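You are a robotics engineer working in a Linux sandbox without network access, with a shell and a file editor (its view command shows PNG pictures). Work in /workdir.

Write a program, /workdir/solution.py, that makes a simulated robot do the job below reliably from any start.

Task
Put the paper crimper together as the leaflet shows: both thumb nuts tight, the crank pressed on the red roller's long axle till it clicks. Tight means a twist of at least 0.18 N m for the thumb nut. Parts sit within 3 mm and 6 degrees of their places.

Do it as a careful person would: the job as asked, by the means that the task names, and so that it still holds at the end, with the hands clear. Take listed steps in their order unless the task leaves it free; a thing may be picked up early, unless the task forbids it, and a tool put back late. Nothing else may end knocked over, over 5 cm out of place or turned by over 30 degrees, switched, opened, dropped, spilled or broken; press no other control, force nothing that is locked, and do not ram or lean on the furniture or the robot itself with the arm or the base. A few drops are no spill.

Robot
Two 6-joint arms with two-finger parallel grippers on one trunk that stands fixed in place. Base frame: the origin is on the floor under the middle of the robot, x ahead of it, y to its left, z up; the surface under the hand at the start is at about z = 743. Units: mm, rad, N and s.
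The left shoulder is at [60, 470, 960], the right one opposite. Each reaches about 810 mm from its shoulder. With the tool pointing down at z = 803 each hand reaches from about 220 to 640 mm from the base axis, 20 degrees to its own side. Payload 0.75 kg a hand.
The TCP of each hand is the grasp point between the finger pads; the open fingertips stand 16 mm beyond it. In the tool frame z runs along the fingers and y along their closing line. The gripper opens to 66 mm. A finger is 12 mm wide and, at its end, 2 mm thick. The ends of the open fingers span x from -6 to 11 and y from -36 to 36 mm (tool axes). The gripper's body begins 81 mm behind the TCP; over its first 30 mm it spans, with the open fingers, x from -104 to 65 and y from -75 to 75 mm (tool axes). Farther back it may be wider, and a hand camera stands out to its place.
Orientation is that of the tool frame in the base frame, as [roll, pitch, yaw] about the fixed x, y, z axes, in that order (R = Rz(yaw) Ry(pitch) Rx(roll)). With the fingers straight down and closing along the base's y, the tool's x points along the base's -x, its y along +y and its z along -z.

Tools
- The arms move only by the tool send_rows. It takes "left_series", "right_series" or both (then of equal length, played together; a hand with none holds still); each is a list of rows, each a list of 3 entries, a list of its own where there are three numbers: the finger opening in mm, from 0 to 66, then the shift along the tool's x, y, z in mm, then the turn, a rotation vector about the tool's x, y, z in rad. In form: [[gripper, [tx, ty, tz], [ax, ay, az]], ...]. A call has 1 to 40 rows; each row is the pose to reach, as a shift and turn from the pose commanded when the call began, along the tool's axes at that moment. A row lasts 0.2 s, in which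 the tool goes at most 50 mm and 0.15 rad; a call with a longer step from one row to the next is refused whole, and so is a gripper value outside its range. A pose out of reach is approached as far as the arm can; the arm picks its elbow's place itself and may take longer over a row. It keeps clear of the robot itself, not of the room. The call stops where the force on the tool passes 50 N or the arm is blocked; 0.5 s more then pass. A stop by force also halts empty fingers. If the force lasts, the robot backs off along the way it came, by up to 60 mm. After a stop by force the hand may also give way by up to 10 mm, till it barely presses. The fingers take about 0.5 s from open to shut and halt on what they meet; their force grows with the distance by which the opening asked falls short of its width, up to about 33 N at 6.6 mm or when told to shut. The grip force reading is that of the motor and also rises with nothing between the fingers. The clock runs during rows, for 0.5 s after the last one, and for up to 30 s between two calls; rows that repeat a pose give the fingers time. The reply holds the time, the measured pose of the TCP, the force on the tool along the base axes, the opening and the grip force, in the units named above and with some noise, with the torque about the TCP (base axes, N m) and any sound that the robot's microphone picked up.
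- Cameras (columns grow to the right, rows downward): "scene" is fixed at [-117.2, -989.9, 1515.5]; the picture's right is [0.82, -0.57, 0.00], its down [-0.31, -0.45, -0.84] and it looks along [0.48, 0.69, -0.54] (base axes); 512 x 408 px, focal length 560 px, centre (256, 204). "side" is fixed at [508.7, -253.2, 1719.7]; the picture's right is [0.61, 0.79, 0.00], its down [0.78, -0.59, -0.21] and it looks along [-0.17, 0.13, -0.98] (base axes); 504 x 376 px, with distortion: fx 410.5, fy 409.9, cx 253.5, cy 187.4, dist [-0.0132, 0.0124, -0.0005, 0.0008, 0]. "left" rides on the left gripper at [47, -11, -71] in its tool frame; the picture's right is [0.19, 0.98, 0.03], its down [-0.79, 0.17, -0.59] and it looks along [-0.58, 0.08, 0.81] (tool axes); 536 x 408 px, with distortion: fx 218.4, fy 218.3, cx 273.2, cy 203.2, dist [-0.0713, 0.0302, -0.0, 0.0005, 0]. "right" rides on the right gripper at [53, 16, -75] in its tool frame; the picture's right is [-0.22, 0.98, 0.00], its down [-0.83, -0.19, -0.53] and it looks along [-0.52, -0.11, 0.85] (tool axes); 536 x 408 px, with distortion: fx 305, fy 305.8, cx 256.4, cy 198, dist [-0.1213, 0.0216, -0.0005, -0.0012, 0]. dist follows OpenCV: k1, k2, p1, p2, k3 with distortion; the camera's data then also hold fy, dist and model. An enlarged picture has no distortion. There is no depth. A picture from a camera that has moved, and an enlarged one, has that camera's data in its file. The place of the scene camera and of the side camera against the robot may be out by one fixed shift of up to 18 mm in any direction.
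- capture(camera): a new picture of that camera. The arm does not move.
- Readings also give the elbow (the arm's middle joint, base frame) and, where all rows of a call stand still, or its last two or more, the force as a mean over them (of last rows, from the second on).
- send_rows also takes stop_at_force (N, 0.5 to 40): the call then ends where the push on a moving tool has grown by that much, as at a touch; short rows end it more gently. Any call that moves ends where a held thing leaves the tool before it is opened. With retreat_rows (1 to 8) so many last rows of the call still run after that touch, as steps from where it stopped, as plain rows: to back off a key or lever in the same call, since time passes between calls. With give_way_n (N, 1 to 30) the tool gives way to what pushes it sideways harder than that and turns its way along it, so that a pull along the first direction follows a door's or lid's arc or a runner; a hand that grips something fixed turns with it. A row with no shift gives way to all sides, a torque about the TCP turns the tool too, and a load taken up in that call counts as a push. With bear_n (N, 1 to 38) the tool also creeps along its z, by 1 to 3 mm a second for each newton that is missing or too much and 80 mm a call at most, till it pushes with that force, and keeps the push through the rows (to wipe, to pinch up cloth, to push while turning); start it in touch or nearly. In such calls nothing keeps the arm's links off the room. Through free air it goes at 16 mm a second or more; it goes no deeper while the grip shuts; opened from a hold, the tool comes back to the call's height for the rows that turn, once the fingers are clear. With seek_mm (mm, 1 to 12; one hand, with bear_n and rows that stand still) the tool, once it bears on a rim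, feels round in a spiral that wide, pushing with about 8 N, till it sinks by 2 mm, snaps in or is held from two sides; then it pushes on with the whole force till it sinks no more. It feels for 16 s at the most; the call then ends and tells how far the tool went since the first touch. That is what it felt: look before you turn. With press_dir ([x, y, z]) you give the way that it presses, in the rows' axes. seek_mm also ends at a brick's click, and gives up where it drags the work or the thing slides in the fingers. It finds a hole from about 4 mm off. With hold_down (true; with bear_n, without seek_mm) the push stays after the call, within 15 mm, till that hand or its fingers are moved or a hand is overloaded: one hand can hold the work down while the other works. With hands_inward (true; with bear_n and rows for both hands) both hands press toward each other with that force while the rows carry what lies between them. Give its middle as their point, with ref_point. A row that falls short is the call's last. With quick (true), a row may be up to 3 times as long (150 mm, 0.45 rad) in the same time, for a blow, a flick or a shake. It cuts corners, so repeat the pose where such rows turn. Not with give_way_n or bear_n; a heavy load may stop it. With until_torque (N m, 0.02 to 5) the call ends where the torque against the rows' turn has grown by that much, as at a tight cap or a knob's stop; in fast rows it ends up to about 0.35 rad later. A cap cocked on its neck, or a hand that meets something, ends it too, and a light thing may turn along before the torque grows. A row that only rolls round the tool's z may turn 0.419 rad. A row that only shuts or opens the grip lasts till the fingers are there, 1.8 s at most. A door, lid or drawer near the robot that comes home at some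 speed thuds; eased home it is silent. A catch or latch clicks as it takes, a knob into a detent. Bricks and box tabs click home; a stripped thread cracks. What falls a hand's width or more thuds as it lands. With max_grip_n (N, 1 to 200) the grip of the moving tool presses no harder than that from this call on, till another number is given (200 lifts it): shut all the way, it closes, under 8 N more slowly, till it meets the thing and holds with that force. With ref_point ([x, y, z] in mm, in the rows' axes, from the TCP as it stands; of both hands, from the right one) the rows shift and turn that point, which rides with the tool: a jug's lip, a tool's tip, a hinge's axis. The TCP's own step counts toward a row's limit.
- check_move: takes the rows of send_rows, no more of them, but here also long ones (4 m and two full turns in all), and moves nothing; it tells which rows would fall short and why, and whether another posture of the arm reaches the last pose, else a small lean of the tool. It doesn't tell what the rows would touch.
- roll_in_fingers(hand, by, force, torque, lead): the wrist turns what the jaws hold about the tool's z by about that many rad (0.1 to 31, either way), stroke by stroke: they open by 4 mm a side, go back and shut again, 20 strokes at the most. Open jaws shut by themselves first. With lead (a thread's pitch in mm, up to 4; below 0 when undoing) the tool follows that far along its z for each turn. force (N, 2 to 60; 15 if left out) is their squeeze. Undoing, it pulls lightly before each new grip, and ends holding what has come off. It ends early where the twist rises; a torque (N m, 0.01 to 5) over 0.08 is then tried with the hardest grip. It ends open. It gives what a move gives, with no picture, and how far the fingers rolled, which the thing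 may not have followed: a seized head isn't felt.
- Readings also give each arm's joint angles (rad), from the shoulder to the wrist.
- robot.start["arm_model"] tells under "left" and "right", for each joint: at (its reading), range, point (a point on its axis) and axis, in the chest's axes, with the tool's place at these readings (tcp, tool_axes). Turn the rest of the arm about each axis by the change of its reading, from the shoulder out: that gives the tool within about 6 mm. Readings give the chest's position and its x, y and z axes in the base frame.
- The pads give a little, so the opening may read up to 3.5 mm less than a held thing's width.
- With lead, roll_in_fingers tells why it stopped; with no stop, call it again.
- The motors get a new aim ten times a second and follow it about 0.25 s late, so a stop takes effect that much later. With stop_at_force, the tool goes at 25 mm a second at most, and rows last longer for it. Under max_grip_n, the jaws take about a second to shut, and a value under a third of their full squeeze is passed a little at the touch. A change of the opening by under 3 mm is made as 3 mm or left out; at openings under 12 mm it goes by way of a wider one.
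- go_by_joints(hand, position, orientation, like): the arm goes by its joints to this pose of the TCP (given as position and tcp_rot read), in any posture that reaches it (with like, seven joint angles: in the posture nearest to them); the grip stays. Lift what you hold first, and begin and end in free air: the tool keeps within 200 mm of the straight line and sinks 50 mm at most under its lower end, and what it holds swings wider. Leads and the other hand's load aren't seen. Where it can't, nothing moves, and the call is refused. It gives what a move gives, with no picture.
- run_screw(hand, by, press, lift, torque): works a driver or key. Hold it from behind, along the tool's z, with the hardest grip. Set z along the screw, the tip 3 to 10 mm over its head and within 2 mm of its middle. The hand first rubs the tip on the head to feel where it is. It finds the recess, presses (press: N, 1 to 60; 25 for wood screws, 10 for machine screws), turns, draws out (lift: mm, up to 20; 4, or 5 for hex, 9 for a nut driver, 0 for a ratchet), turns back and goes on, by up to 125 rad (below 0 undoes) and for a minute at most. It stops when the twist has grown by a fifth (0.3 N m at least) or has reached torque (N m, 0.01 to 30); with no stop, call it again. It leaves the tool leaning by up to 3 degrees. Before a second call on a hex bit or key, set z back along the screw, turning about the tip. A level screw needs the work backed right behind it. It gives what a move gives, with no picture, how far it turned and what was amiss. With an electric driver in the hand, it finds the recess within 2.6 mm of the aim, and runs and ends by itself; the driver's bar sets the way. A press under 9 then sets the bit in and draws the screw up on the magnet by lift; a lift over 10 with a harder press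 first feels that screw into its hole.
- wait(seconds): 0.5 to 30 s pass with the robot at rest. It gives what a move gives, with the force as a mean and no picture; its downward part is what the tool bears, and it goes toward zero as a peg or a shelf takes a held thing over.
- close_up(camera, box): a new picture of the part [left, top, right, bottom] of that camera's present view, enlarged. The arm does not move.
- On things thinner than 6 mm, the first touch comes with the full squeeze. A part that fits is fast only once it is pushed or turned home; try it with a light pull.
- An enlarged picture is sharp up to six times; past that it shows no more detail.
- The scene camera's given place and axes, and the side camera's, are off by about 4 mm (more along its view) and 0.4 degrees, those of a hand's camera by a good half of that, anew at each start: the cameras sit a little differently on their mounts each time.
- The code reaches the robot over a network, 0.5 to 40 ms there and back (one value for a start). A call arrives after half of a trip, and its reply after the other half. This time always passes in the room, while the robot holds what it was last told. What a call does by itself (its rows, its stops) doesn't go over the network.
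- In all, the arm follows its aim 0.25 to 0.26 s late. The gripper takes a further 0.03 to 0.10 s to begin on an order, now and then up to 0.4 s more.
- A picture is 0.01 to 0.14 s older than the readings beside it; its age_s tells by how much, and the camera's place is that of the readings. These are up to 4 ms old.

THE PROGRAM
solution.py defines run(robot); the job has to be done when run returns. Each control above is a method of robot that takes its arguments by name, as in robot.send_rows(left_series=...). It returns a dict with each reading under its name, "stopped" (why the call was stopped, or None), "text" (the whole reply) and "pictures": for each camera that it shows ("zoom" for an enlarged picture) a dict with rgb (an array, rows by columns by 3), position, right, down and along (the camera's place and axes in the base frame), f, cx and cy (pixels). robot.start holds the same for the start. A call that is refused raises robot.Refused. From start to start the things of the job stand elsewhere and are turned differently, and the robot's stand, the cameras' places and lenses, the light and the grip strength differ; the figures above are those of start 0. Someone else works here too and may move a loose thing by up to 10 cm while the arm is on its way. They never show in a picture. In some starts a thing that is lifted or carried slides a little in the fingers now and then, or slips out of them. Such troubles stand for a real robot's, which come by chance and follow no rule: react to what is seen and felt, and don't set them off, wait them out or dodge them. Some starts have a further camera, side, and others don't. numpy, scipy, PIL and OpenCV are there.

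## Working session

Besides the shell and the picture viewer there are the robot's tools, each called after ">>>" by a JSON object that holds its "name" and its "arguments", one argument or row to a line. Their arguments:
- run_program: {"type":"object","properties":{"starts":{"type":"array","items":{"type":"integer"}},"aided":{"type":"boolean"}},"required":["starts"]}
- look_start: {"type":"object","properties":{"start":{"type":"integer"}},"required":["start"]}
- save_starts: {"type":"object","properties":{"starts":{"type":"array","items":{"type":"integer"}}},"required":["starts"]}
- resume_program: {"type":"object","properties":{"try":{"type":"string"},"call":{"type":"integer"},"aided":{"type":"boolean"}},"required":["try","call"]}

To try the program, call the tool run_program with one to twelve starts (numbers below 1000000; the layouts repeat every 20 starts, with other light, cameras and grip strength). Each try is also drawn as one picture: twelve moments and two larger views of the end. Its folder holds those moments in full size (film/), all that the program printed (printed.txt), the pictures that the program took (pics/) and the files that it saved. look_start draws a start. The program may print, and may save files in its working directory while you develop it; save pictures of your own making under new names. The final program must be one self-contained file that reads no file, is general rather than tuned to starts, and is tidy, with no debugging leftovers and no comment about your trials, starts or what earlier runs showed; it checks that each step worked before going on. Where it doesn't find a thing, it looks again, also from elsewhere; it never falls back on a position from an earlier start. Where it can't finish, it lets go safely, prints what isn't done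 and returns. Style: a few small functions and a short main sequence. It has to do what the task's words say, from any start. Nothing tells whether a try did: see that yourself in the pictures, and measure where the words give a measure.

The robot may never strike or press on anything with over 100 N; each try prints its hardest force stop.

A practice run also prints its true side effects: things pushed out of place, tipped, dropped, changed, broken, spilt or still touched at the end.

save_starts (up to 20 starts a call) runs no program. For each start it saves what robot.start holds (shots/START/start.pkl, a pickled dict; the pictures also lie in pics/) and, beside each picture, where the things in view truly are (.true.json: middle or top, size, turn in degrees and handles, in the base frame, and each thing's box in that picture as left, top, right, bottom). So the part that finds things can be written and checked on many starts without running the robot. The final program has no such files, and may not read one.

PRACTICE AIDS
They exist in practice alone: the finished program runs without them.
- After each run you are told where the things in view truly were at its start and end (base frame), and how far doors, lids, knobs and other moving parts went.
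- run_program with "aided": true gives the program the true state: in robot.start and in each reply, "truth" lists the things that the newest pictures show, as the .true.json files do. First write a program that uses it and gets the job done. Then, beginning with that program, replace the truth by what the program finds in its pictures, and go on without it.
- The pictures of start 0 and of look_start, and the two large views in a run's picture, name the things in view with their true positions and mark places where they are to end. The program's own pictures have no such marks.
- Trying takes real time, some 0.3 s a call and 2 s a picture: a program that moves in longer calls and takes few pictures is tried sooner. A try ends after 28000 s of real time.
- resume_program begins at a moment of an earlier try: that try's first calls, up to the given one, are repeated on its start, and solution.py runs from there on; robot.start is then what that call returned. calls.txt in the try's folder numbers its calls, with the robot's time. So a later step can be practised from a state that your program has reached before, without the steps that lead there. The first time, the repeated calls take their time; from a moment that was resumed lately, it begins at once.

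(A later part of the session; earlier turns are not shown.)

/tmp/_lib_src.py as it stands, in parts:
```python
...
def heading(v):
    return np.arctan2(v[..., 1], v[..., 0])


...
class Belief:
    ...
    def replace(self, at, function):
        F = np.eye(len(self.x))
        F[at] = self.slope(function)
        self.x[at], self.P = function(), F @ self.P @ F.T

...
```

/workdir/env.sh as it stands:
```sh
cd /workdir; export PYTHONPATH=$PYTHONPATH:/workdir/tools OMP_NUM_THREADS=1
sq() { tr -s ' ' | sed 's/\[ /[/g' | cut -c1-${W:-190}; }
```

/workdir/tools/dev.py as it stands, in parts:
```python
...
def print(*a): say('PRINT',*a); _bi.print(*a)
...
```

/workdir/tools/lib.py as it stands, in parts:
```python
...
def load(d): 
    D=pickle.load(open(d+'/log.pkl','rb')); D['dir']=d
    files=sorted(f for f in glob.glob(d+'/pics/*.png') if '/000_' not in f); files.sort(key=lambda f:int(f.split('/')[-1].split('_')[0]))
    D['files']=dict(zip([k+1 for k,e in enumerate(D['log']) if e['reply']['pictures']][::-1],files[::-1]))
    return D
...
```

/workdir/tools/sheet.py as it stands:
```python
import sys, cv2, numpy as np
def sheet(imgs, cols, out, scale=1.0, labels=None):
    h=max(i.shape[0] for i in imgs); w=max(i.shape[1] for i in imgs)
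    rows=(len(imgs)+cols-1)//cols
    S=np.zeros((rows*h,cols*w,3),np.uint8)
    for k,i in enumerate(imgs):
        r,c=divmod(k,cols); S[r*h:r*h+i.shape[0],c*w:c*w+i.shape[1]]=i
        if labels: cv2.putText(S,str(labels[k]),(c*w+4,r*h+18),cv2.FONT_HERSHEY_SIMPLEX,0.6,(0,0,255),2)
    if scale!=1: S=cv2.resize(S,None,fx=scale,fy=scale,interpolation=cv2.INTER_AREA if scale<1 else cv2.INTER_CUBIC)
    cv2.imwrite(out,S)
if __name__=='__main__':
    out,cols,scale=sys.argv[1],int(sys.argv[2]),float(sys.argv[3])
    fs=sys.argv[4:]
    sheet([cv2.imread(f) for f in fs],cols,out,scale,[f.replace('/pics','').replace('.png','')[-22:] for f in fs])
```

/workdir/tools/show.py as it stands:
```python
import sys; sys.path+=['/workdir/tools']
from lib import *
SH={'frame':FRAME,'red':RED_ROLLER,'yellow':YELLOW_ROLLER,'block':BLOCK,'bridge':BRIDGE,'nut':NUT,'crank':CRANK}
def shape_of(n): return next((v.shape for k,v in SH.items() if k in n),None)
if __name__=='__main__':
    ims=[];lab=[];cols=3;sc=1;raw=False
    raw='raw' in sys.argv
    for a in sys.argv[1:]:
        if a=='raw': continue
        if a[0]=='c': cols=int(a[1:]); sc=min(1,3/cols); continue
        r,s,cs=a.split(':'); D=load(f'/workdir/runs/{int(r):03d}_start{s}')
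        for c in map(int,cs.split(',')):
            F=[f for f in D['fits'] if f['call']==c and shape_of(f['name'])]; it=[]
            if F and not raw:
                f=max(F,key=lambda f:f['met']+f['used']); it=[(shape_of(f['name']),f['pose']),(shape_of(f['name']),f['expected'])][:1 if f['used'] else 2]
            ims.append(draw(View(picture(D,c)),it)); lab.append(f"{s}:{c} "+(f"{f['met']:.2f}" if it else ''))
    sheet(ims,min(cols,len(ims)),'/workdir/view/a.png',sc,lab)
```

>>> {"name": "run_program", "arguments": {
  "starts": [161,163,171,176,168,178,179,166]
}}

```text
start 161: the program ran to its end; ended at 1181 s after 750 calls; force stops 0; side effects: none; picture: runs/023_start161/film.png
truly, at the start (base frame, mm): crimper frame middle [373.0, 34.0, 803.0], turned -165.0 degrees; red fluted roller middle [344.0, 256.0, 754.0], turned -108.0 degrees; yellow fluted roller middle [425.0, 278.0, 754.0], turned 8.0 degrees; bearing block middle [578.0, 14.0, 751.0], turned -130.0 degrees; bearing block middle [356.0, 147.0, 751.0], turned -97.0 degrees; top bridge middle [600.0, -127.0, 751.0], turned 128.0 degrees; thumb nut middle [490.0, -141.0, 746.0], turned -146.0 degrees; thumb nut middle [632.0, -76.0, 746.0], turned 44.0 degrees; hand crank middle [525.0, 273.0, 748.0], turned -54.0 degrees; blue cloth middle [657.0, -811.0, 732.0], its own corners [[428.0, -644.0, 732.0], [490.0, -1039.0, 732.0], [885.0, -977.0, 732.0], [823.0, -582.0, 732.0]], 100% lying open; purple project board middle [460.0, 57.0, 739.0], turned -81.0 degrees
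truly, at the end (base frame, mm): crimper frame middle [376.0, -39.0, 803.0], turned 118.0 degrees; red fluted roller middle [372.0, -32.0, 790.0], turned 28.0 degrees; yellow fluted roller middle [376.0, -40.0, 818.0], turned -152.0 degrees; bearing block middle [347.0, 15.0, 833.0], turned -62.0 degrees; bearing block middle [405.0, -94.0, 833.0], turned -62.0 degrees; top bridge middle [375.0, -40.0, 849.0], turned 118.0 degrees; thumb nut middle [415.0, -88.0, 860.0], turned -22.0 degrees; thumb nut middle [337.0, 10.0, 860.0], turned 124.0 degrees; hand crank middle [332.0, 45.0, 774.0], turned 28.0 degrees

start 163: the program ran to its end; ended at 1384 s after 885 calls; force stops 0; side effects: none; picture: runs/023_start163/film.png
truly, at the start (base frame, mm): crimper frame middle [362.0, 81.0, 804.0], turned 104.0 degrees; red fluted roller middle [303.0, 250.0, 755.0], turned 21.0 degrees; yellow fluted roller middle [383.0, 280.0, 755.0], turned 14.0 degrees; bearing block middle [516.0, -163.0, 752.0], turned 123.0 degrees; bearing block middle [454.0, -239.0, 752.0], turned -59.0 degrees; top bridge middle [593.0, -142.0, 752.0], turned 91.0 degrees; thumb nut middle [369.0, -182.0, 747.0], turned 125.0 degrees; thumb nut middle [490.0, -243.0, 747.0], turned 105.0 degrees; hand crank middle [487.0, 311.0, 749.0], turned -148.0 degrees; purple project board middle [440.0, 62.0, 740.0], turned -75.0 degrees; blue cloth middle [719.0, -815.0, 733.0], its own corners [[477.0, -668.0, 733.0], [573.0, -1057.0, 733.0], [961.0, -961.0, 733.0], [866.0, -573.0, 733.0]], 100% lying open
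truly, at the end (base frame, mm): crimper frame middle [363.0, 66.0, 804.0], turned 108.0 degrees; red fluted roller middle [360.0, 74.0, 792.0], turned 18.0 degrees; yellow fluted roller middle [363.0, 66.0, 820.0], turned -162.0 degrees; bearing block middle [344.0, 125.0, 835.0], turned -72.0 degrees; bearing block middle [382.0, 7.0, 835.0], turned -72.0 degrees; top bridge middle [363.0, 66.0, 851.0], turned 108.0 degrees; thumb nut middle [333.0, 122.0, 862.0], turned -174.0 degrees; thumb nut middle [393.0, 11.0, 862.0], turned -147.0 degrees; hand crank middle [318.0, 152.0, 790.0], turned -162.0 degrees
Trouble: the crank hasn't clicked

start 171: the program ran to its end; ended at 1335 s after 832 calls; force stops 0; side effects: none; picture: runs/023_start171/film.png
truly, at the start (base frame, mm): crimper frame middle [541.0, -9.0, 805.0], turned -64.0 degrees; red fluted roller middle [329.0, 211.0, 754.0], turned 13.0 degrees; yellow fluted roller middle [413.0, 235.0, 754.0], turned 10.0 degrees; bearing block middle [440.0, -4.0, 752.0], turned 174.0 degrees; bearing block middle [645.0, -230.0, 752.0], turned -69.0 degrees; top bridge middle [584.0, -214.0, 749.0], turned 51.0 degrees; thumb nut middle [299.0, 55.0, 747.0], turned -62.0 degrees; thumb nut middle [363.0, -229.0, 747.0], turned 89.0 degrees; hand crank middle [499.0, 268.0, 748.0], turned 148.0 degrees; purple project board middle [452.0, 6.0, 739.0], turned -80.0 degrees
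truly, at the end (base frame, mm): crimper frame middle [386.0, -174.0, 805.0], turned 103.0 degrees; red fluted roller middle [384.0, -165.0, 792.0], turned 13.0 degrees; yellow fluted roller middle [386.0, -174.0, 821.0], turned -167.0 degrees; bearing block middle [400.0, -236.0, 836.0], turned 103.0 degrees; bearing block middle [372.0, -112.0, 836.0], turned -77.0 degrees; top bridge middle [387.0, -174.0, 853.0], turned 103.0 degrees; thumb nut middle [360.0, -114.0, 864.0], turned -161.0 degrees; thumb nut middle [412.0, -233.0, 864.0], turned 140.0 degrees; hand crank middle [369.0, -77.0, 776.0], turned 13.0 degrees
Trouble: the fingers don't get round the bridge
Trouble: the crank hasn't clicked

start 176: the program ran to its end; ended at 1290 s after 826 calls; force stops 0; side effects: none; picture: runs/023_start176/film.png
truly, at the start (base frame, mm): crimper frame middle [317.0, -143.0, 805.0], turned -155.0 degrees; red fluted roller middle [287.0, 31.0, 757.0], turned -10.0 degrees; yellow fluted roller middle [370.0, 19.0, 757.0], turned -65.0 degrees; bearing block middle [422.0, -473.0, 743.0], turned 36.0 degrees; bearing block middle [248.0, -292.0, 754.0], turned -1.0 degrees; top bridge middle [343.0, -409.0, 754.0], turned -89.0 degrees; thumb nut middle [429.0, -277.0, 749.0], turned 175.0 degrees; thumb nut middle [417.0, -392.0, 749.0], turned -142.0 degrees; hand crank middle [448.0, -18.0, 751.0], turned 10.0 degrees; crimper leaflet middle [624.0, -205.0, 867.0], turned -106.0 degrees; purple project board middle [315.0, -196.0, 742.0], turned -104.0 degrees
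truly, at the end (base frame, mm): crimper frame middle [243.0, -145.0, 805.0], turned -92.0 degrees; red fluted roller middle [243.0, -153.0, 793.0], turned 178.0 degrees; yellow fluted roller middle [244.0, -145.0, 820.0], turned -2.0 degrees; bearing block middle [245.0, -84.0, 835.0], turned 88.0 degrees; bearing block middle [241.0, -206.0, 835.0], turned 88.0 degrees; top bridge middle [243.0, -145.0, 852.0], turned -92.0 degrees; thumb nut middle [234.0, -83.0, 862.0], turned -125.0 degrees; thumb nut middle [253.0, -206.0, 862.0], turned -156.0 degrees; hand crank middle [252.0, -239.0, 782.0], turned -2.0 degrees; purple project board middle [315.0, -196.0, 742.0], turned -105.0 degrees
Trouble: the frame isn't where it was
Trouble: the crank isn't where it was
Trouble: the crank isn't where it was

start 168: the program ran to its end; ended at 1379 s after 881 calls; force stops 0; side effects: none; picture: runs/023_start168/film.png
truly, at the start (base frame, mm): crimper frame middle [414.0, -206.0, 815.0], turned 65.0 degrees; red fluted roller middle [367.0, 272.0, 763.0], turned 7.0 degrees; yellow fluted roller middle [456.0, 278.0, 763.0], turned 0.0 degrees; bearing block middle [589.0, -196.0, 761.0], turned -179.0 degrees; bearing block middle [506.0, -51.0, 761.0], turned 132.0 degrees; top bridge middle [533.0, -165.0, 760.0], turned 84.0 degrees; thumb nut middle [379.0, 16.0, 756.0], turned 57.0 degrees; thumb nut middle [302.0, -151.0, 756.0], turned -99.0 degrees; hand crank middle [537.0, 262.0, 757.0], turned 109.0 degrees; purple project board middle [448.0, 43.0, 748.0], turned -92.0 degrees
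truly, at the end (base frame, mm): crimper frame middle [356.0, -105.0, 815.0], turned 120.0 degrees; red fluted roller middle [351.0, -97.0, 802.0], turned 30.0 degrees; yellow fluted roller middle [357.0, -105.0, 831.0], turned 29.0 degrees; bearing block middle [324.0, -49.0, 847.0], turned 120.0 degrees; bearing block middle [388.0, -162.0, 847.0], turned 120.0 degrees; top bridge middle [357.0, -105.0, 864.0], turned 120.0 degrees; thumb nut middle [314.0, -55.0, 875.0], turned -146.0 degrees; thumb nut middle [398.0, -156.0, 875.0], turned 23.0 degrees; hand crank middle [497.0, 328.0, 757.0], turned 114.0 degrees
Trouble: the crank isn't where it was
Trouble: the fingers don't get round the crank
Trouble: the frame isn't where it was
Trouble: the fingers don't get round the crank
Not fitted: crank

start 178: the program ran to its end; ended at 414 s after 286 calls; force stops 0; side effects: none; picture: runs/023_start178/film.png
truly, at the start (base frame, mm): crimper frame middle [464.0, -39.0, 821.0], turned -88.0 degrees; red fluted roller middle [437.0, 198.0, 769.0], turned -6.0 degrees; yellow fluted roller middle [527.0, 190.0, 769.0], turned -62.0 degrees; bearing block middle [610.0, 15.0, 766.0], turned -79.0 degrees; bearing block middle [565.0, -14.0, 766.0], turned 61.0 degrees; top bridge middle [525.0, -298.0, 766.0], turned -83.0 degrees; thumb nut middle [321.0, -115.0, 761.0], turned 122.0 degrees; thumb nut middle [375.0, -24.0, 761.0], turned -30.0 degrees; hand crank middle [623.0, 183.0, 763.0], turned 125.0 degrees; purple project board middle [479.0, -45.0, 753.0], turned -102.0 degrees
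truly, at the end (base frame, mm): crimper frame middle [380.0, -234.0, 821.0], turned 135.0 degrees; red fluted roller middle [437.0, 198.0, 769.0], turned -7.0 degrees; yellow fluted roller middle [527.0, 192.0, 769.0], turned -65.0 degrees; bearing block middle [610.0, 15.0, 766.0], turned -79.0 degrees; bearing block middle [566.0, -14.0, 766.0], turned 61.0 degrees; top bridge middle [527.0, -322.0, 766.0], turned -65.0 degrees; thumb nut middle [314.0, -101.0, 761.0], turned 138.0 degrees; thumb nut middle [375.0, -24.0, 761.0], turned -30.0 degrees; hand crank middle [623.0, 183.0, 763.0], turned 125.0 degrees
Trouble: no hand can take the part to its seat
Trouble: no hand can take the part to its seat
Trouble: no hand can take the part to its seat
Trouble: no hand can take the part to its seat
Not fitted: red roller, yellow roller, first block, second block, bridge, first nut, second nut, crank

start 179: the program ran to its end; ended at 1187 s after 731 calls; force stops 0; side effects: none; picture: runs/023_start179/film.png
truly, at the start (base frame, mm): crimper frame middle [384.0, 52.0, 803.0], turned 10.0 degrees; red fluted roller middle [401.0, 299.0, 753.0], turned 170.0 degrees; yellow fluted roller middle [488.0, 293.0, 753.0], turned 43.0 degrees; bearing block middle [348.0, -102.0, 750.0], turned -77.0 degrees; bearing block middle [463.0, -12.0, 750.0], turned 42.0 degrees; top bridge middle [489.0, -171.0, 750.0], turned 81.0 degrees; thumb nut middle [537.0, -178.0, 745.0], turned 135.0 degrees; thumb nut middle [568.0, -118.0, 745.0], turned 15.0 degrees; hand crank middle [570.0, 270.0, 747.0], turned 4.0 degrees; purple project board middle [448.0, 65.0, 738.0], turned -100.0 degrees
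truly, at the end (base frame, mm): crimper frame middle [361.0, -3.0, 803.0], turned 100.0 degrees; red fluted roller middle [359.0, 5.0, 791.0], turned 10.0 degrees; yellow fluted roller middle [361.0, -4.0, 819.0], turned 10.0 degrees; bearing block middle [372.0, -66.0, 835.0], turned -80.0 degrees; bearing block middle [350.0, 59.0, 835.0], turned 100.0 degrees; top bridge middle [361.0, -4.0, 852.0], turned 100.0 degrees; thumb nut middle [383.0, -64.0, 862.0], turned -99.0 degrees; thumb nut middle [339.0, 57.0, 862.0], turned 117.0 degrees; hand crank middle [329.0, 90.0, 794.0], turned -170.0 degrees

start 166: the program ran to its end; ended at 1165 s after 726 calls; force stops 0; side effects: none; picture: runs/023_start166/film.png
truly, at the start (base frame, mm): crimper frame middle [433.0, -115.0, 823.0], turned 126.0 degrees; red fluted roller middle [355.0, 117.0, 773.0], turned -3.0 degrees; yellow fluted roller middle [442.0, 113.0, 773.0], turned -10.0 degrees; bearing block middle [271.0, -367.0, 770.0], turned 85.0 degrees; bearing block middle [381.0, -338.0, 770.0], turned 148.0 degrees; top bridge middle [484.0, -325.0, 770.0], turned 96.0 degrees; thumb nut middle [240.0, -267.0, 765.0], turned -179.0 degrees; thumb nut middle [232.0, -343.0, 765.0], turned 53.0 degrees; hand crank middle [518.0, 84.0, 767.0], turned 90.0 degrees; purple project board middle [406.0, -114.0, 758.0], turned -99.0 degrees
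truly, at the end (base frame, mm): crimper frame middle [362.0, -71.0, 823.0], turned 115.0 degrees; red fluted roller middle [358.0, -63.0, 810.0], turned 25.0 degrees; yellow fluted roller middle [362.0, -71.0, 839.0], turned 25.0 degrees; bearing block middle [335.0, -14.0, 854.0], turned 115.0 degrees; bearing block middle [389.0, -128.0, 854.0], turned 115.0 degrees; top bridge middle [362.0, -71.0, 871.0], turned 115.0 degrees; thumb nut middle [399.0, -124.0, 881.0], turned 140.0 degrees; thumb nut middle [325.0, -19.0, 881.0], turned 16.0 degrees; hand crank middle [306.0, 11.0, 813.0], turned -155.0 degrees
```

```bash
. /workdir/env.sh; cd /workdir; tools/ev 023 178; echo; tools/ev 023 168 | tail -22; echo; tools/ev 023 176 | tail -16; echo;  tools/ev 023 163 | tail -14; echo; tools/ev 023 171 | tail -14
```

```text
[66] SLIDE [470 -31] -88 to [400 -212] 120 18
[98] SLID [398 -210] 120
[100] MISSED False frame by right ['0.06/1.00', '0.10/1.00', '0.07/1.00']
[104] SLIDE [442 -153] -147 to [400 -212] 120 9
[128] SLID [401 -215] 119
[130] MISSED False frame by right ['0.10/1.00', '0.11/1.00', '0.12/1.00']
[134] SLIDE [430 -127] -159 to [400 -212] 120 10
[158] SLID [399 -214] 119
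[160] MISSED False frame by right ['0.11/1.00', '0.10/1.00', '0.13/1.00']
[164] SLIDE [424 -121] -153 to [400 -212] 120 10
[188] SLID [397 -212] 122
[190] MISSED False frame by right ['0.06/1.00', '0.05/1.00', '0.05/1.00']
[202] PRINT Trouble: no hand can take the part to its seat
[212] SLIDE [441 -162] -159 to [400 -212] 120 7
[233] SLID [398 -212] 120
[235] MISSED False frame by right ['0.12/1.00', '0.13/1.00', '0.12/1.00']
[244] PRINT Trouble: no hand can take the part to its seat
[259] PRINT Trouble: no hand can take the part to its seat
[274] PRINT Trouble: no hand can take the part to its seat
[274] PRINT Not fitted: red roller, yellow roller, first block, second block, bridge, first nut, second nut, crank

[269] PLAN yellow roller left [461.2 275.9 767.1] lean [0.7 19.5] [19.5 -0] seat [358 -100]
[317] PLAN first block right [509.8 -51.6 763.6] lean [-7.3 -6.7] [0 9.9] seat [389 -158]
[366] PLAN second block right [591.7 -198.6 764.9] lean [0.3 -9.4] [0 9.9] seat [327 -43]
[414] PLAN bridge right [535.6 -166.5 764.5] lean [-0.6 0.1] [0 -0] seat [358 -100]
[467] PLAN first nut left [382.3 14.9 758.2] lean [0.6 9.9] [9.9 -0] seat [316 -49]
[615] PLAN second nut right [305.9 -151.7 758] lean [-7.1 -6.9] [0 9.9] seat [398 -154]
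[773] PLAN crank left [533.4 238.8 760.6] lean [18.4 6.3] [19.5 13.9] seat [317 -31]
[775] MISSED False crank by left ['0.03/0.88', '0.03/0.86', '0.01/0.59']
[775] PRINT Trouble: the crank isn't where it was
[789] MISSED False crank by left ['0.02/1.00', '0.03/1.00', '0.02/1.00']
[792] MISSED False crank by left ['0.02/1.00', '0.04/1.00', '0.03/1.00']
[795] MISSED False crank by left ['0.02/1.00', '0.03/1.00', '0.02/1.00']
[798] MISSED False crank by left ['0.03/1.00', '0.04/1.00', '0.04/1.00']
[810] PLAN crank left [493.6 304.8 760.4] lean [17.9 7.6] [19.5 13.9] seat [317 -31]
[822] PRINT Trouble: the fingers don't get round the crank
[832] SLIDE [359 -107] -61 to [350 -88] 120 12
[834] MISSED False frame by right ['0.22/0.15', '0.23/0.16', '0.22/0.15']
[834] PRINT Trouble: the frame isn't where it was
[846] MISSED False frame by right ['0.38/0.58', '0.40/0.58', '0.39/0.58']
[857] PLAN crank left [493.7 305 760.3] lean [17.9 7.8] [19.5 13.9] seat [317 -32]
[869] PRINT Trouble: the fingers don't get round the crank
[869] PRINT Not fitted: crank

[348] PLAN bridge right [350 -405.5 752] lean [-0.3 -0.3] [0 -0] seat [259 -151]
[397] PLAN first nut right [434.8 -271.7 748.9] lean [0 -0] [0 -0] seat [265 -89]
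[513] PLAN second nut right [423.7 -387.6 748.9] lean [0 0.4] [0 0] seat [251 -213]
[670] PLAN crank right [433.7 -1.8 751] lean [3.9 -19.2] [19.5 13.9] seat [236 -234]
[684] MISSED False frame by left ['0.19/0.72', '0.19/0.72', '0.22/0.72']
[684] PRINT Trouble: the frame isn't where it was
[708] SLIDE [259 -156] -107 to [250 -138] -90 2
[724] SLID [249 -143] -91
[732] PLAN crank right [324.4 -288.1 750.9] lean [16.9 9.7] [19.5 13.9] seat [247 -224]
[736] MISSED False crank by right ['0.42/0.56', '0.44/0.56', '0.45/0.56']
[736] PRINT Trouble: the crank isn't where it was
[751] PLAN crank right [324.5 -288.1 750.9] lean [16.9 9.8] [19.5 13.9] seat [247 -224]
[755] MISSED False crank by right ['0.45/0.54', '0.46/0.54', '0.46/0.54']
[755] PRINT Trouble: the crank isn't where it was
[770] PLAN crank right [324.2 -287.5 750.8] lean [16.9 9.7] [19.5 13.9] seat [247 -224]
[807] TEXT : [0.9, 15.3, 0.5]|heard: snap| 2 (right hand): it sank and bears again, or is held from two sides*

[222] PLAN first block right [460.3 -237.9 754.2] lean [-8.5 -5.1] [0 9.9] seat [384 23]
[304] PLAN second block right [523.4 -161 753.7] lean [0 -0.1] [0 0] place [375 -62]
[329] PLAN second block left [375.7 -62.7 753.3] lean [-5 8.6] [0 9.9] seat [353 143]
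[386] PLAN bridge right [600.5 -140.2 753.5] lean [0.6 -28.2] [-28.5 -0] seat [369 83]
[438] PLAN first nut right [496.9 -242 748.1] lean [-8.1 -5.8] [-4.9 8.6] seat [395 26]
[572] PLAN second nut right [376.4 -181.2 747.8] lean [6.9 -27.6] [-24.7 14.3] seat [340 133]
[768] PLAN crank left [513.9 310.6 750.3] lean [-11.2 17.6] [19.5 -13.9] seat [345 155]
[799] TEXT : [-1.7, -3.9, 0.9]
[801] TEXT : [-0.6, -1.3, 1.8]
[803] TEXT : [-0.9, -1.2, -0.4]
[805] TEXT : [-1.7, -1.8, 1.8]
[806] PRINT Trouble: the crank hasn't clicked
[835] PLAN crank left [555.4 26.6 749.5] lean [-13.8 24.9] [28.5 -12.8] seat [344 146]
[866] TEXT : [0.5, -0.9, 0.3]|heard: snap| 2 (left hand): it sank and bears again, or is held from two sides*

[434] PLAN first nut left [298.1 56.4 746.2] lean [-8.2 5.6] [4.9 -8.6] seat [321 -19]
[555] PLAN second nut right [363 -227.9 746] lean [8.1 -5.7] [0 -9.9] seat [375 -137]
[709] PLAN crank left [504.1 249.6 747.6] lean [10.4 16.5] [19.5 -13.9] seat [331 2]
[740] TEXT : [1.8, -11.3, 0.3]| 2 (left hand): it sank and bears again, or is held from two sides*
[742] TEXT : [22.1, -71.7, -1.0]
[744] TEXT left hand out of reach, approached as far as the arm can: row 2 (row 2: joint 2 at its end (1 is at the shoulder); short by 0.0 mm and 0.0 rad)|the left tool went s
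[746] TEXT left hand out of reach, approached as far as the arm can: row 2 (row 2: joint 2 at its end (1 is at the shoulder); short by 0.0 mm and 0.0 rad)|the left tool went s
[747] PRINT Trouble: the crank hasn't clicked
[759] MISSED False frame by right ['0.11/0.64', '0.10/0.65', '0.09/0.69']
[762] MISSED False frame by right ['0.33/0.41', '0.31/0.42', '0.10/0.38']
[770] MISSED False crank by left ['0.10/0.25', '0.23/0.19']
[782] PLAN crank left [334.2 96.2 747.8] lean [9.7 -16.9] [19.5 -0] seat [365 -87]
[813] TEXT : [0.7, -1.8, 0.3]|heard: snap| 2 (left hand): it sank and bears again, or is held from two sides*
[827] MISSED False crank by right ['0.26/1.00', '0.23/0.97', '0.14/0.96']
```

```bash
. /workdir/env.sh; cd /workdir; cat > exp/t33.py <<'E'
import sys; sys.path+=['/workdir/tools']
from lib import *
r,s,a,b=map(int,sys.argv[1:5]); name=sys.argv[5] if len(sys.argv)>5 else 'frame'
D=pickle.load(open(f'/workdir/runs/{r:03d}_start{s}/log.pkl','rb'))
for i,e in enumerate(D['log'][a-1:b],a):
    m=e.get('move')
    if not m: continue
    n=m['arm']; R=e['reply']; T=m['parts'][name][0]; G=inv(T)@m['tool']
    print(i,n[0],'w',R[n+'_gripper_width'],'F',np.round(R[n+'_force']).astype(int),'M',np.round(R[n+'_moment'],1),'part',T[:3,3].round().astype(int),round(np.degrees(heading(T[:3,0]))),'tool',G[:3,3].round().astype(int),G[:3,2].round(1))
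E
python exp/t33.py 23 178 72 97; python exp/t33.py 23 178 110 125; python tools/show.py 23:178:68,70,100,106,108,130 raw c3
```

```text
72 r w 51.1 F [0 0 3] M [-0.2  0.1 -0. ] part [470 -31 753] -88 tool [63  1 80] [ 0.  0. -1.]
73 r w 51.1 F [ 1 -1  4] M [-0.2  0.1  0. ] part [470 -31 753] -88 tool [64  0 77] [ 0.  0. -1.]
74 r w 36.9 F [0 1 4] M [-0.2  0.2  0. ] part [470 -31 753] -88 tool [63  0 75] [-0. -0. -1.]
75 r w 36.9 F [12 13 -2] M [-0.3  0.5  0.3] part [469 -31 753] -88 tool [63  0 75] [-0. -0. -1.]
76 r w 36.9 F [ 9 11 -3] M [-0.3 -0.1  0.5] part [457 -43 753] -102 tool [63  0 75] [-0. -0. -1.]
77 r w 36.9 F [ 8 14 -3] M [-0.   0.2  0.3] part [453 -52 753] -104 tool [63  0 75] [-0. -0. -1.]
78 r w 37.5 F [10 11 -5] M [-0.3 -0.   0.3] part [449 -77 752] -120 tool [63  0 75] [-0. -0. -1.]
79 r w 37.5 F [ 8 12 -7] M [-0.1 -0.   0.3] part [447 -85 752] -120 tool [63  0 75] [-0. -0. -1.]
80 r w 37.2 F [ 7 11 -7] M [-0.1  0.   0.2] part [ 439 -102  752] -121 tool [63  0 75] [-0. -0. -1.]
81 r w 36.9 F [ 8  9 -8] M [-0.1 -0.   0.2] part [ 429 -115  753] -121 tool [63  0 75] [-0. -0. -1.]
82 r w 36.9 F [ 8 10 -9] M [0.  0.1 0.1] part [ 425 -126  752] -120 tool [63  0 75] [-0. -0. -1.]
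83 r w 36.9 F [ 6  9 -8] M [-0.2 -0.   0.2] part [ 422 -136  753] -120 tool [63  0 75] [-0. -0. -1.]
84 r w 37.2 F [  7   8 -10] M [-0.2  0.2  0.3] part [ 414 -153  754] -134 tool [63  0 75] [-0. -0. -1.]
85 r w 37.2 F [ 5  9 -9] M [-0.2  0.1  0.3] part [ 412 -161  754] -135 tool [63  0 75] [-0. -0. -1.]
86 r w 36.9 F [ 8  7 -8] M [-0.4  0.2  0.4] part [ 403 -178  755] -150 tool [63  0 75] [-0. -0. -1.]
87 r w 35.3 F [ 6  5 -8] M [0.3 0.3 0.3] part [ 390 -190  756] -166 tool [63  0 75] [-0. -0. -1.]
88 r w 27.6 F [-4 -7  7] M [ 0.8  0.  -0.2] part [ 390 -206  756] 176 tool [63  0 75] [-0. -0. -1.]
89 r w 9.9 F [-10  -9  11] M [ 0.7 -0.4 -0.3] part [ 386 -217  756] 163 tool [63  0 75] [-0. -0. -1.]
90 r w 1.2 F [-11  -8  10] M [-0.1 -0.2 -0.1] part [ 382 -222  753] 151 tool [63  0 75] [-0. -0. -1.]
91 r w 0.0 F [-13  -9   7] M [ 0.2 -0.6  0. ] part [ 382 -222  751] 136 tool [63  0 75] [-0. -0. -1.]
92 r w 0.0 F [-12  -7   3] M [ 0.2 -0.6 -0. ] part [ 398 -210  751] 121 tool [63  0 75] [-0. -0. -1.]
93 r w 0.0 F [-4  2 -6] M [-0.1 -0.6  0.1] part [ 398 -210  750] 120 tool [63  0 75] [-0. -0. -1.]
94 r w 0.0 F [3 3 1] M [-0.4 -0.1  0. ] part [ 398 -210  750] 120 tool [63  0 75] [-0. -0. -1.]
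95 r w 14.6 F [0 1 1] M [-0. -0.  0.] part [ 398 -210  753] 120 tool [64  0 73] [ 0.  0. -1.]
96 r w 14.9 F [ 1  0 -4] M [ 0.1 -0.1 -0. ] part [ 398 -210  753] 120 tool [64 -1 77] [ 0. -0. -1.]
97 r w 15.2 F [ 1  1 -3] M [ 0.2 -0.1 -0. ] part [ 398 -210  753] 120 tool [64 -1 91] [ 0. -0. -1.]
110 r w 50.8 F [0 1 2] M [-0.2  0.2 -0. ] part [ 442 -153  752] -147 tool [63  0 81] [ 0.  0. -1.]
111 r w 50.8 F [0 1 2] M [-0.2  0.2  0. ] part [ 442 -153  752] -147 tool [63  0 77] [-0.  0. -1.]
112 r w 50.8 F [ 0 -1  2] M [-0.2  0.2  0. ] part [ 442 -153  752] -147 tool [63  0 76] [ 0.  0. -1.]
113 r w 36.9 F [-2 -2  3] M [ 0. -0.  0.] part [ 442 -153  752] -147 tool [63  0 75] [ 0.  0. -1.]
114 r w 36.9 F [ 9  7 -8] M [0.  0.1 0.3] part [ 438 -159  752] -148 tool [63  0 75] [ 0.  0. -1.]
115 r w 36.9 F [ 8  8 -8] M [-0.3  0.1  0.2] part [ 425 -171  752] -149 tool [63  0 75] [ 0.  0. -1.]
116 r w 36.9 F [ 9  6 -8] M [-0.   0.1  0.1] part [ 415 -178  752] -151 tool [63  0 75] [ 0.  0. -1.]
117 r w 36.9 F [ 7  7 -9] M [-0.1  0.   0.4] part [ 398 -185  753] -163 tool [63  0 75] [ 0.  0. -1.]
118 r w 37.5 F [ 7  7 -7] M [-0.5  0.3  0.5] part [ 387 -198  753] -178 tool [63  0 75] [ 0.  0. -1.]
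119 r w 38.4 F [-5 -5 -1] M [ 0.4 -0.2  0.6] part [ 384 -211  753] 166 tool [63  0 75] [ 0.  0. -1.]
120 r w 38.4 F [-10  -4   5] M [ 0.2 -0.3  0.6] part [ 381 -221  753] 151 tool [63  0 75] [ 0.  0. -1.]
121 r w 21.4 F [-6 -7  3] M [ 0.   0.  -0.7] part [ 385 -243  752] 126 tool [63  0 75] [ 0.  0. -1.]
122 r w 13.9 F [-4 -7  0] M [-0.2  0.2 -0.4] part [ 401 -224  748] 118 tool [63  0 75] [ 0.  0. -1.]
123 r w 13.3 F [ 6  4 -9] M [-0.3  0.3 -0.2] part [ 402 -214  747] 120 tool [63  0 75] [ 0.  0. -1.]
124 r w 12.7 F [2 1 1] M [-0.1  0.1 -0.2] part [ 401 -215  747] 119 tool [63  0 75] [ 0.  0. -1.]
125 r w 27.9 F [-1  0 -1] M [-0.  -0.   0.1] part [ 401 -215  752] 119 tool [64  0 70] [ 0.  0. -1.]
```

View /workdir/view/a.png

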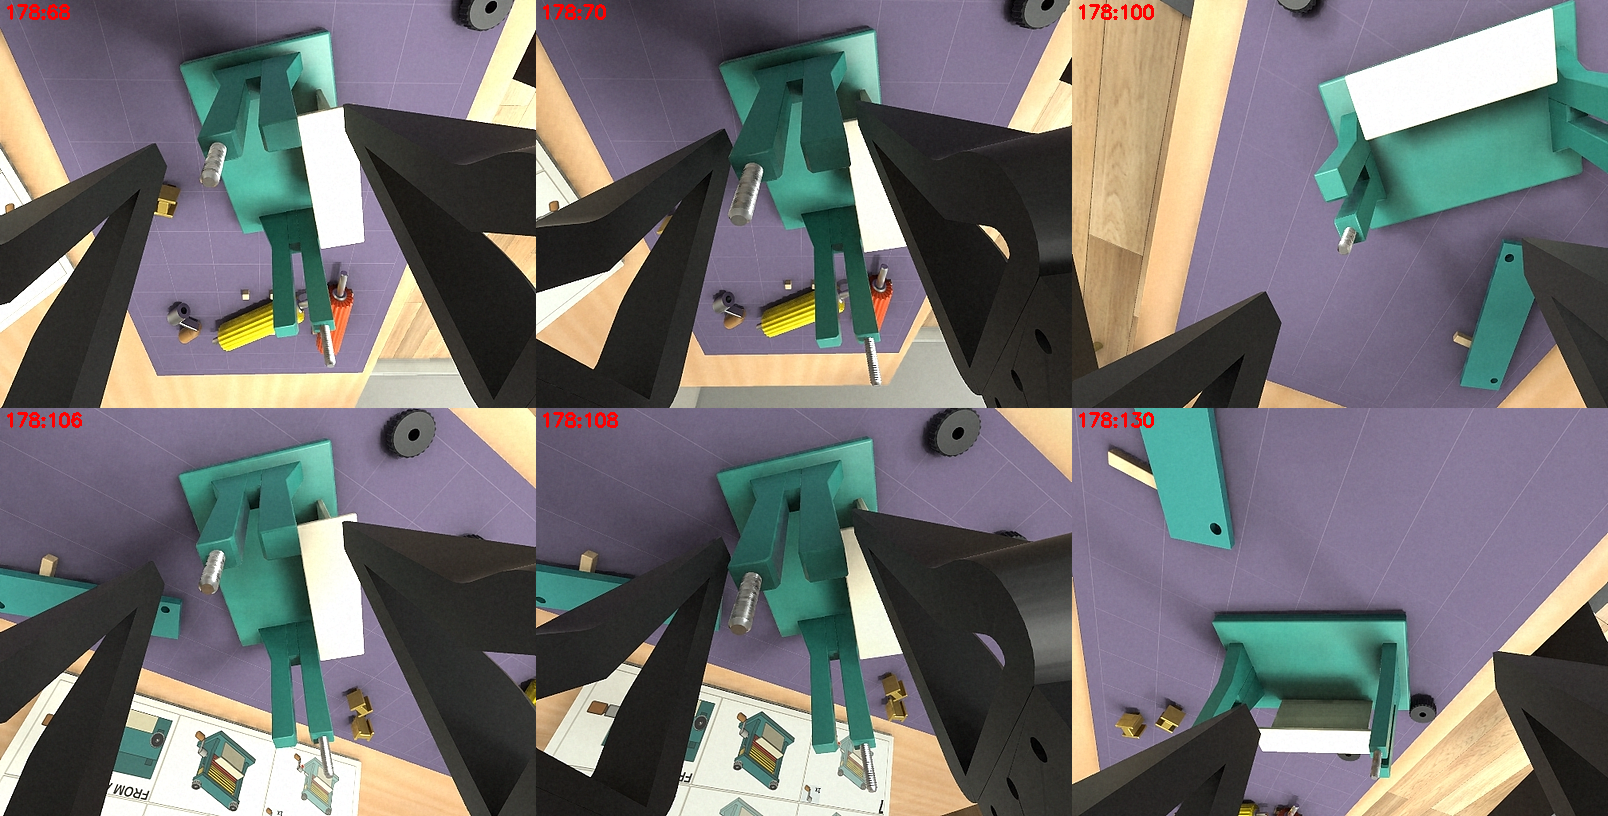

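```bash
. /workdir/env.sh; cd /workdir; tools/lg 023 168 810 832; echo; tools/lg 023 176 679 684; python tools/show.py 23:168:814,831,832 23:176:682,684,736 c3
```

```text
[810] saw crank met 0.62 shown 1.00 chi 1 off [0.1 0.5 0.8 -0.3 0.3 0.]
[810] PLAN crank left [493.6 304.8 760.4] up [-0. -0. 1.] w 17.6 lean [17.9 7.6] [19.5 13.9] seat [317. -31.]
[812] saw crank met 0.50 shown 0.87 chi 13 off [1.6 0.2 -2.6 -0.2 0.7 0.4]
[813] glide [-0.2 -1.5 0.1 0.2 0. 0.2] [1. -0. 2.]
[814] saw crank met 0.54 shown 0.49 chi 2 off [-0.4 -0.2 0.9 0.3 0.3 -0.1]
[815] glide [-0.1 0.6 -1.1 0. 0. -0.2] [1. -1. 4.]
[816] glide [-0.7 -0.5 0.4 0.1 0.1 0.1] [2. 0. 4.]
[817] glide [1.2 -0.3 3. -0.3 -0.1 0.7] [7. -1. 11.]
[818] glide [1.1 -0.2 3. -0.2 -0.2 0.5] [1. 0. 14.]
[819] glide [1.1 -0.3 3. -0.1 -0.2 0.4] [-1. -0. 14.]
[820] glide [1.1 -0.3 3. -0.2 -0.2 0.3] [-0. 0. 14.]
[821] glide [1.1 -0.6 2.8 0.2 -0.2 -0.3] [-3. 1. 14.]
[822] glide [1.5 -0.5 2.9 -0.1 -0.1 0.2] [1. 0. 13.]
[822] PRINT Trouble: the fingers don't get round the crank
[823] anchor [0.1 -0. -0.2 0. 0. 0.] [-2. 1. 8.]
[825] glide [-3.9 2.4 -8.8 0.2 0.7 -0.3] [-0. -1. -4.]
[826] anchor [0. -0. -0.2 0. 0. 0.] [-2. 1. -1.]
[831] saw frame met 0.81 shown 0.42 chi 1 off [-0.6 0.5 -0.4 -0. 0. -0.1]
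[832] rate frame [0 43]
[832] SLIDE [359. -107.] -61 to [350. -88.] 120 12

[679] glide [0.6 0.5 -1.2 0.1 -0. -0.1] [6. 6. -3.]
[681] saw crank met 0.77 shown 0.16 chi 21 off [2.7 -1. -3.2 -1. -6.7 -1.7]
[682] saw frame met 0.69 shown 0.18 chi 5 off [0.1 -1.5 -0.4 -0.1 0.2 0.2]
[684] MISSED False frame by left ['0.19/0.72', '0.19/0.72', '0.22/0.72']
[684] PRINT Trouble: the frame isn't where it was
```

View /workdir/view/a.png

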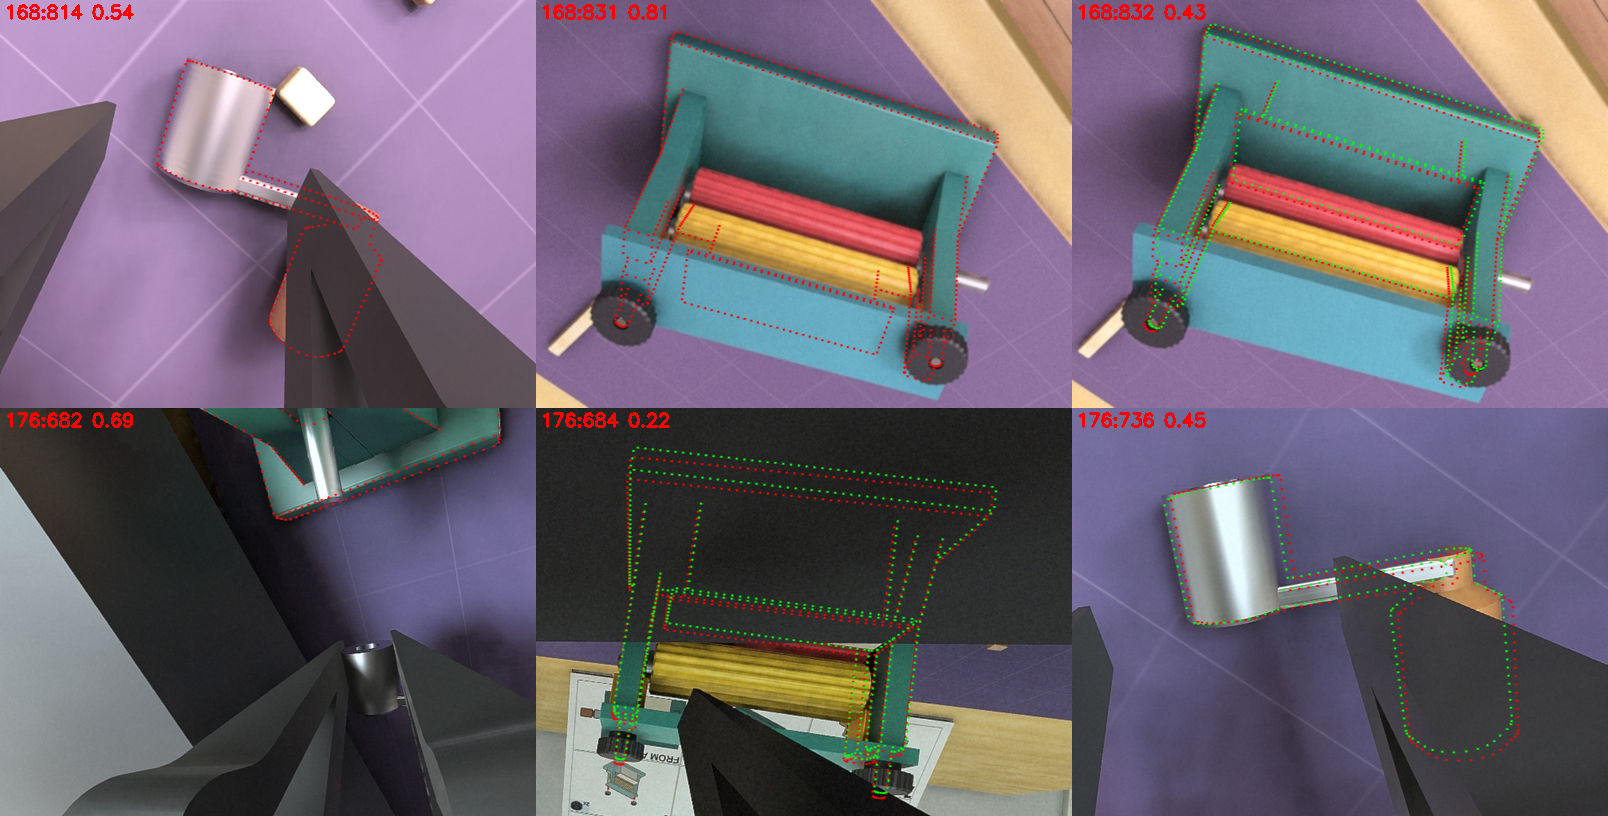

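```bash
. /workdir/env.sh; cd /workdir; W=130 tools/lg 023 163 778 806; echo; W=130 tools/lg 023 171 719 743; python exp/t33.py 23 171 726 743 crank
```

```text
[779] saw crank met 0.83 shown 0.21 chi 2 off [-0.2 0. 2.1 -1. -1.1 1.7]
[780] saw frame met 0.82 shown 0.20 chi 4 off [0.4 -0.8 -0.4 0.1 0.1 -0.]
[782] saw frame met 0.82 shown 0.47 chi 2 off [-0.1 0.6 -0.2 -0. -0.1 -0.2]
[783] glide [-0.5 0.2 -0.9 0.1 0. -0.2] [-5. 4. 2.]
[784] glide [-1.3 0.2 -0.9 0.4 0.2 0.] [-5. 4. 2.]
[785] saw crank met 0.76 shown 0.69 chi 6 off [0.2 -1.9 0. -2.9 0. 0.8]
[789] saw frame met 0.82 shown 0.30 chi 5 off [-0.8 0.8 0.3 0.2 0.1 0.1]
[790] glide [0.4 -0.2 -6.4 -0.4 0.2 0.4] [0. 1. 3.]
[791] glide [0. -0.3 4.2 0.3 -0.1 -0.3] [4. 8. 4.]
[792] press [0.2 -0.7 0.1 -0.1 0.1 -0.5] [5. 5. 23.]
[793] saw frame met 0.73 shown 0.23 chi 9 off [-0.5 -0.1 0.2 -0.4 0.1 0.1]
[794] saw crank met 0.79 shown 0.21 chi 1 off [-0.4 0. 1.8 -1.1 -1.1 0.3]
[795] glide [0.2 -0.7 0.1 -0.1 -0.3 0.2] [-5. 4. 2.]
[796] glide [0.7 0.5 -0.2 -0.2 -0.1 0.3] [-5. 3. 2.]
[797] glide [0.1 -0. 0.1 0.2 0.2 -0.1] [-4. 3. 1.]
[798] glide [0. 1.5 0.2 0.2 0.2 0.3] [-4. 4. 2.]
[799] TEXT the left tool went since the first touch: [-1.7, -3.9, 0.9]
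[800] anchor [-0.4 0.2 -0.1 0.1 0. -0.1] [-1. 0. -2.]
[801] TEXT the left tool went since the first touch: [-0.6, -1.3, 1.8]
[802] anchor [-0. -0. 0.1 0.1 0. -0.] [-1. 1. -1.]
[803] TEXT the left tool went since the first touch: [-0.9, -1.2, -0.4]
[804] anchor [-0.2 -0.1 0. 0.1 -0.1 -0.2] [-1. 1. 2.]
[805] TEXT the left tool went since the first touch: [-1.7, -1.8, 1.8]
[806] anchor [-0.3 1.2 -0.1 0.1 0.2 -0.] [-2. 0. -3.]
[806] PRINT Trouble: the crank hasn't clicked

[720] saw crank met 0.70 shown 0.14 chi 1 off [0.2 -0.4 1.7 1. 1.4 -0.2]
[721] saw frame met 0.81 shown 0.15 chi 6 off [-0.3 0.1 -0.7 0.5 0.1 0.6]
[723] saw frame met 0.85 shown 0.50 chi 1 off [-0.1 -0.9 -0. 0. -0. 0.1]
[724] glide [-0. 2. -0.9 0.4 0.3 0.1] [-5. 6. 1.]
[725] glide [-1. 1.5 -0.7 0.3 0.1 0.1] [-3. 4. 2.]
[726] saw crank met 0.78 shown 0.65 chi 0 off [-1. 1.6 0.4 -1.6 0.3 -0.6]
[730] saw frame met 0.86 shown 0.30 chi 1 off [-0.4 -0.1 0.2 0.1 0.1 0.]
[731] glide [1.1 0.5 -1.4 -0.2 0.2 -0.2] [2. 1. 3.]
[732] glide [1.4 0.7 4.6 0.3 -0.1 -0.2] [0. -2. 14.]
[733] press [-0.1 -0.2 -0.1 0.2 -0.1 -0.1] [4. 5. 26.]
[734] saw frame met 0.65 shown 0.25 chi 8 off [0.3 -1.1 0.6 -0.5 -0.2 0.4]
[735] saw crank met 0.72 shown 0.20 chi 6 off [0.6 -1.7 1.6 -0.2 -0.4 0.6]
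[736] glide [0.3 -0.3 -0.5 0.1 -0.5 -0.2] [-5. 6. 1.]
[737] glide [0.1 -0.4 0.5 -0.1 0. 0.4] [-6. 7. 1.]
[738] glide [0.1 -0.3 -0.3 -0.1 0.3 0.2] [-6. 7. 2.]
[739] glide [-0. 1.8 -0.5 0. 0.3 -0.] [-7. 8. 1.]
[740] TEXT the left tool went since the first touch: [1.8, -11.3, 0.3]|stopped in row 2 (left hand): it sank and bears again, or i
[741] anchor [0. -0.1 0.1 0. 0. -0.1] [1. 0. -0.]
[742] TEXT the left tool went since the first touch: [22.1, -71.7, -1.0]
[743] anchor [-0.9 0.1 -0.5 0. 0.2 0.1] [4. -5. 0.]
727 r w 65.9 F [4 1 2] M [-0.  -0.2  0. ] part [321  31 791] 104 tool [-477  206  241] [ 0.  -0.3 -1. ]
729 r w 0.0 F [-4 -5  0] M [-0.2  0.1  0. ] part [321  31 791] 104 tool [-156   27  113] [ 0.3 -0.3 -0.9]
731 r w 0.0 F [2 1 3] M [-0.2  0.2  0. ] part [321  31 791] 104 tool [-154   18   87] [ 0.3 -0.3 -0.9]
732 r w 0.0 F [ 0 -2 14] M [-0.2  0.2  0.1] part [321  31 791] 104 tool [-154   16   81] [ 0.3 -0.3 -0.9]
733 r w 0.0 F [ 4  5 26] M [-0.2  0.3  0.1] part [321  31 791] 104 tool [-154   16   81] [ 0.3 -0.3 -0.9]
736 l w 16.2 F [-5  6  1] M [-0.1 -0.2  0. ] part [325  26 791] 105 tool [2 0 8] [-0.3  0.1 -0.9]
737 l w 16.2 F [-6  7  1] M [-0.1 -0.2  0.1] part [325  22 792] 106 tool [2 0 8] [-0.3  0.1 -0.9]
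738 l w 16.2 F [-6  7  2] M [-0.1 -0.1  0.2] part [327  17 792] 105 tool [2 0 8] [-0.3  0.1 -0.9]
739 l w 16.2 F [-7  8  1] M [-0.1 -0.2  0.1] part [327  16 791] 105 tool [2 0 8] [-0.3  0.1 -0.9]
741 l w 15.1 F [1 0 0] M [ 0.  -0.1 -0. ] part [329   6 790] 105 tool [2 0 8] [-0.3  0.1 -0.9]
743 l w 15.1 F [ 4 -5  0] M [ 0.2  0.1 -0.1] part [351 -66 789] 105 tool [2 0 8] [-0.3  0.1 -0.9]
```

```bash
. /workdir/env.sh; cd /workdir; cat > exp/t34.py <<'E'
import sys; sys.path+=['/workdir/tools']
from lib import *
import glob
for d in sorted(glob.glob('/workdir/runs/02*')+glob.glob('/workdir/runs/019*')):
    try: D=pickle.load(open(d+'/log.pkl','rb'))
    except: continue
    out=[]; t=0; prev=None
    for i,e in enumerate(D['log']):
        m=e.get('move')
        if 'seek_mm' in e['args']:
            nxt=next(x['move'] for x in D['log'][i:] if x.get('move'))
            f=lambda m:(inv(m['parts']['frame'][0])@m['parts']['crank'][0])[:3,3]
            out.append(f"{e['args']['bear_n']}N {e['reply']['time_s']-t:.0f}s {(f(nxt)-f(prev)).round().astype(int)}{'SNAP' if 'snap' in str(e['reply'].get('heard')) else ''}".replace('  ',' '))
        t=e['reply'].get('time_s',t)
        if m: prev=m
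    if out: print(d[14:],' | '.join(out))
E
python exp/t34.py; python tools/show.py 23:163:785,793,794 23:171:726,734,735 c3
```

```text
019_start100 8N 3s [0 0 0] | 8N 4s [0 0 0] | 8N 12s [0 0 0]
019_start109 8N 3s [0 0 0] | 8N 18s [0 0 0] | 12N 11s [-19  3 14] | 12N 6s [-6 -1 0]SNAP
019_start87 12N 2s [-4 -1 -1]SNAP
020_start120 12N 2s [-13 -1  0]SNAP
020_start122 12N 12s [-6 -3 3] | 18N 4s [-12  0 -1]SNAP
020_start123 8N 8s [0 0 0] | 8N 18s [-6 -7 5]
021_start124 12N 3s [-13  0  0] | 18N 8s [-3 -1 1]SNAP
021_start125 12N 14s [-23 -8 -1]SNAP
021_start126 12N 5s [-15 -2  1]SNAP
021_start130 12N 2s [-14 -1 -1]SNAP
021_start131 12N 18s [-19  0  0] | 18N 17s [-6 -4 3] | 25N 14s [-21 -8  5] | 32N 13s [-8 -3 4] | 12N 14s [-35 -15 -2] | 18N 12s [-20 -18 -1] | 25N 10s [-11 -13 -3] | 32N 9s [-27 -11  2] | 12N 3s [-12 -1 -6] | 18N 10s [8 0 3] | 25N 11s [-68 19 14] | 32N 13s [-1 0 0]
022_start132 12N 8s [-17 -1  1]SNAP
022_start133 12N 2s [-16  0  0]SNAP
022_start134 12N 5s [-14  0  0]SNAP
022_start135 12N 8s [-15 -1  0]SNAP
022_start137 12N 12s [-24  0 -2]SNAP
023_start161 12N 7s [-15  0  0]SNAP
023_start163 12N 18s [-18  2  0] | 18N 17s [-1 0 2] | 25N 17s [-1 0 0] | 32N 17s [0 2 2] | 12N 3s [-15  1  0]SNAP
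023_start166 12N 7s [-18 -2  0]SNAP
023_start171 12N 11s [-11  1 -1] | 18N 9s [-75 -2 -2] | 25N 10s [-28  2 -13] | 32N 17s [-1 0 -1] | 12N 2s [-14 -1  0]SNAP
023_start176 12N 4s [-15  0  0]SNAP
023_start179 12N 4s [-14  0  0] | 18N 8s [-15 -9  1]SNAP
```

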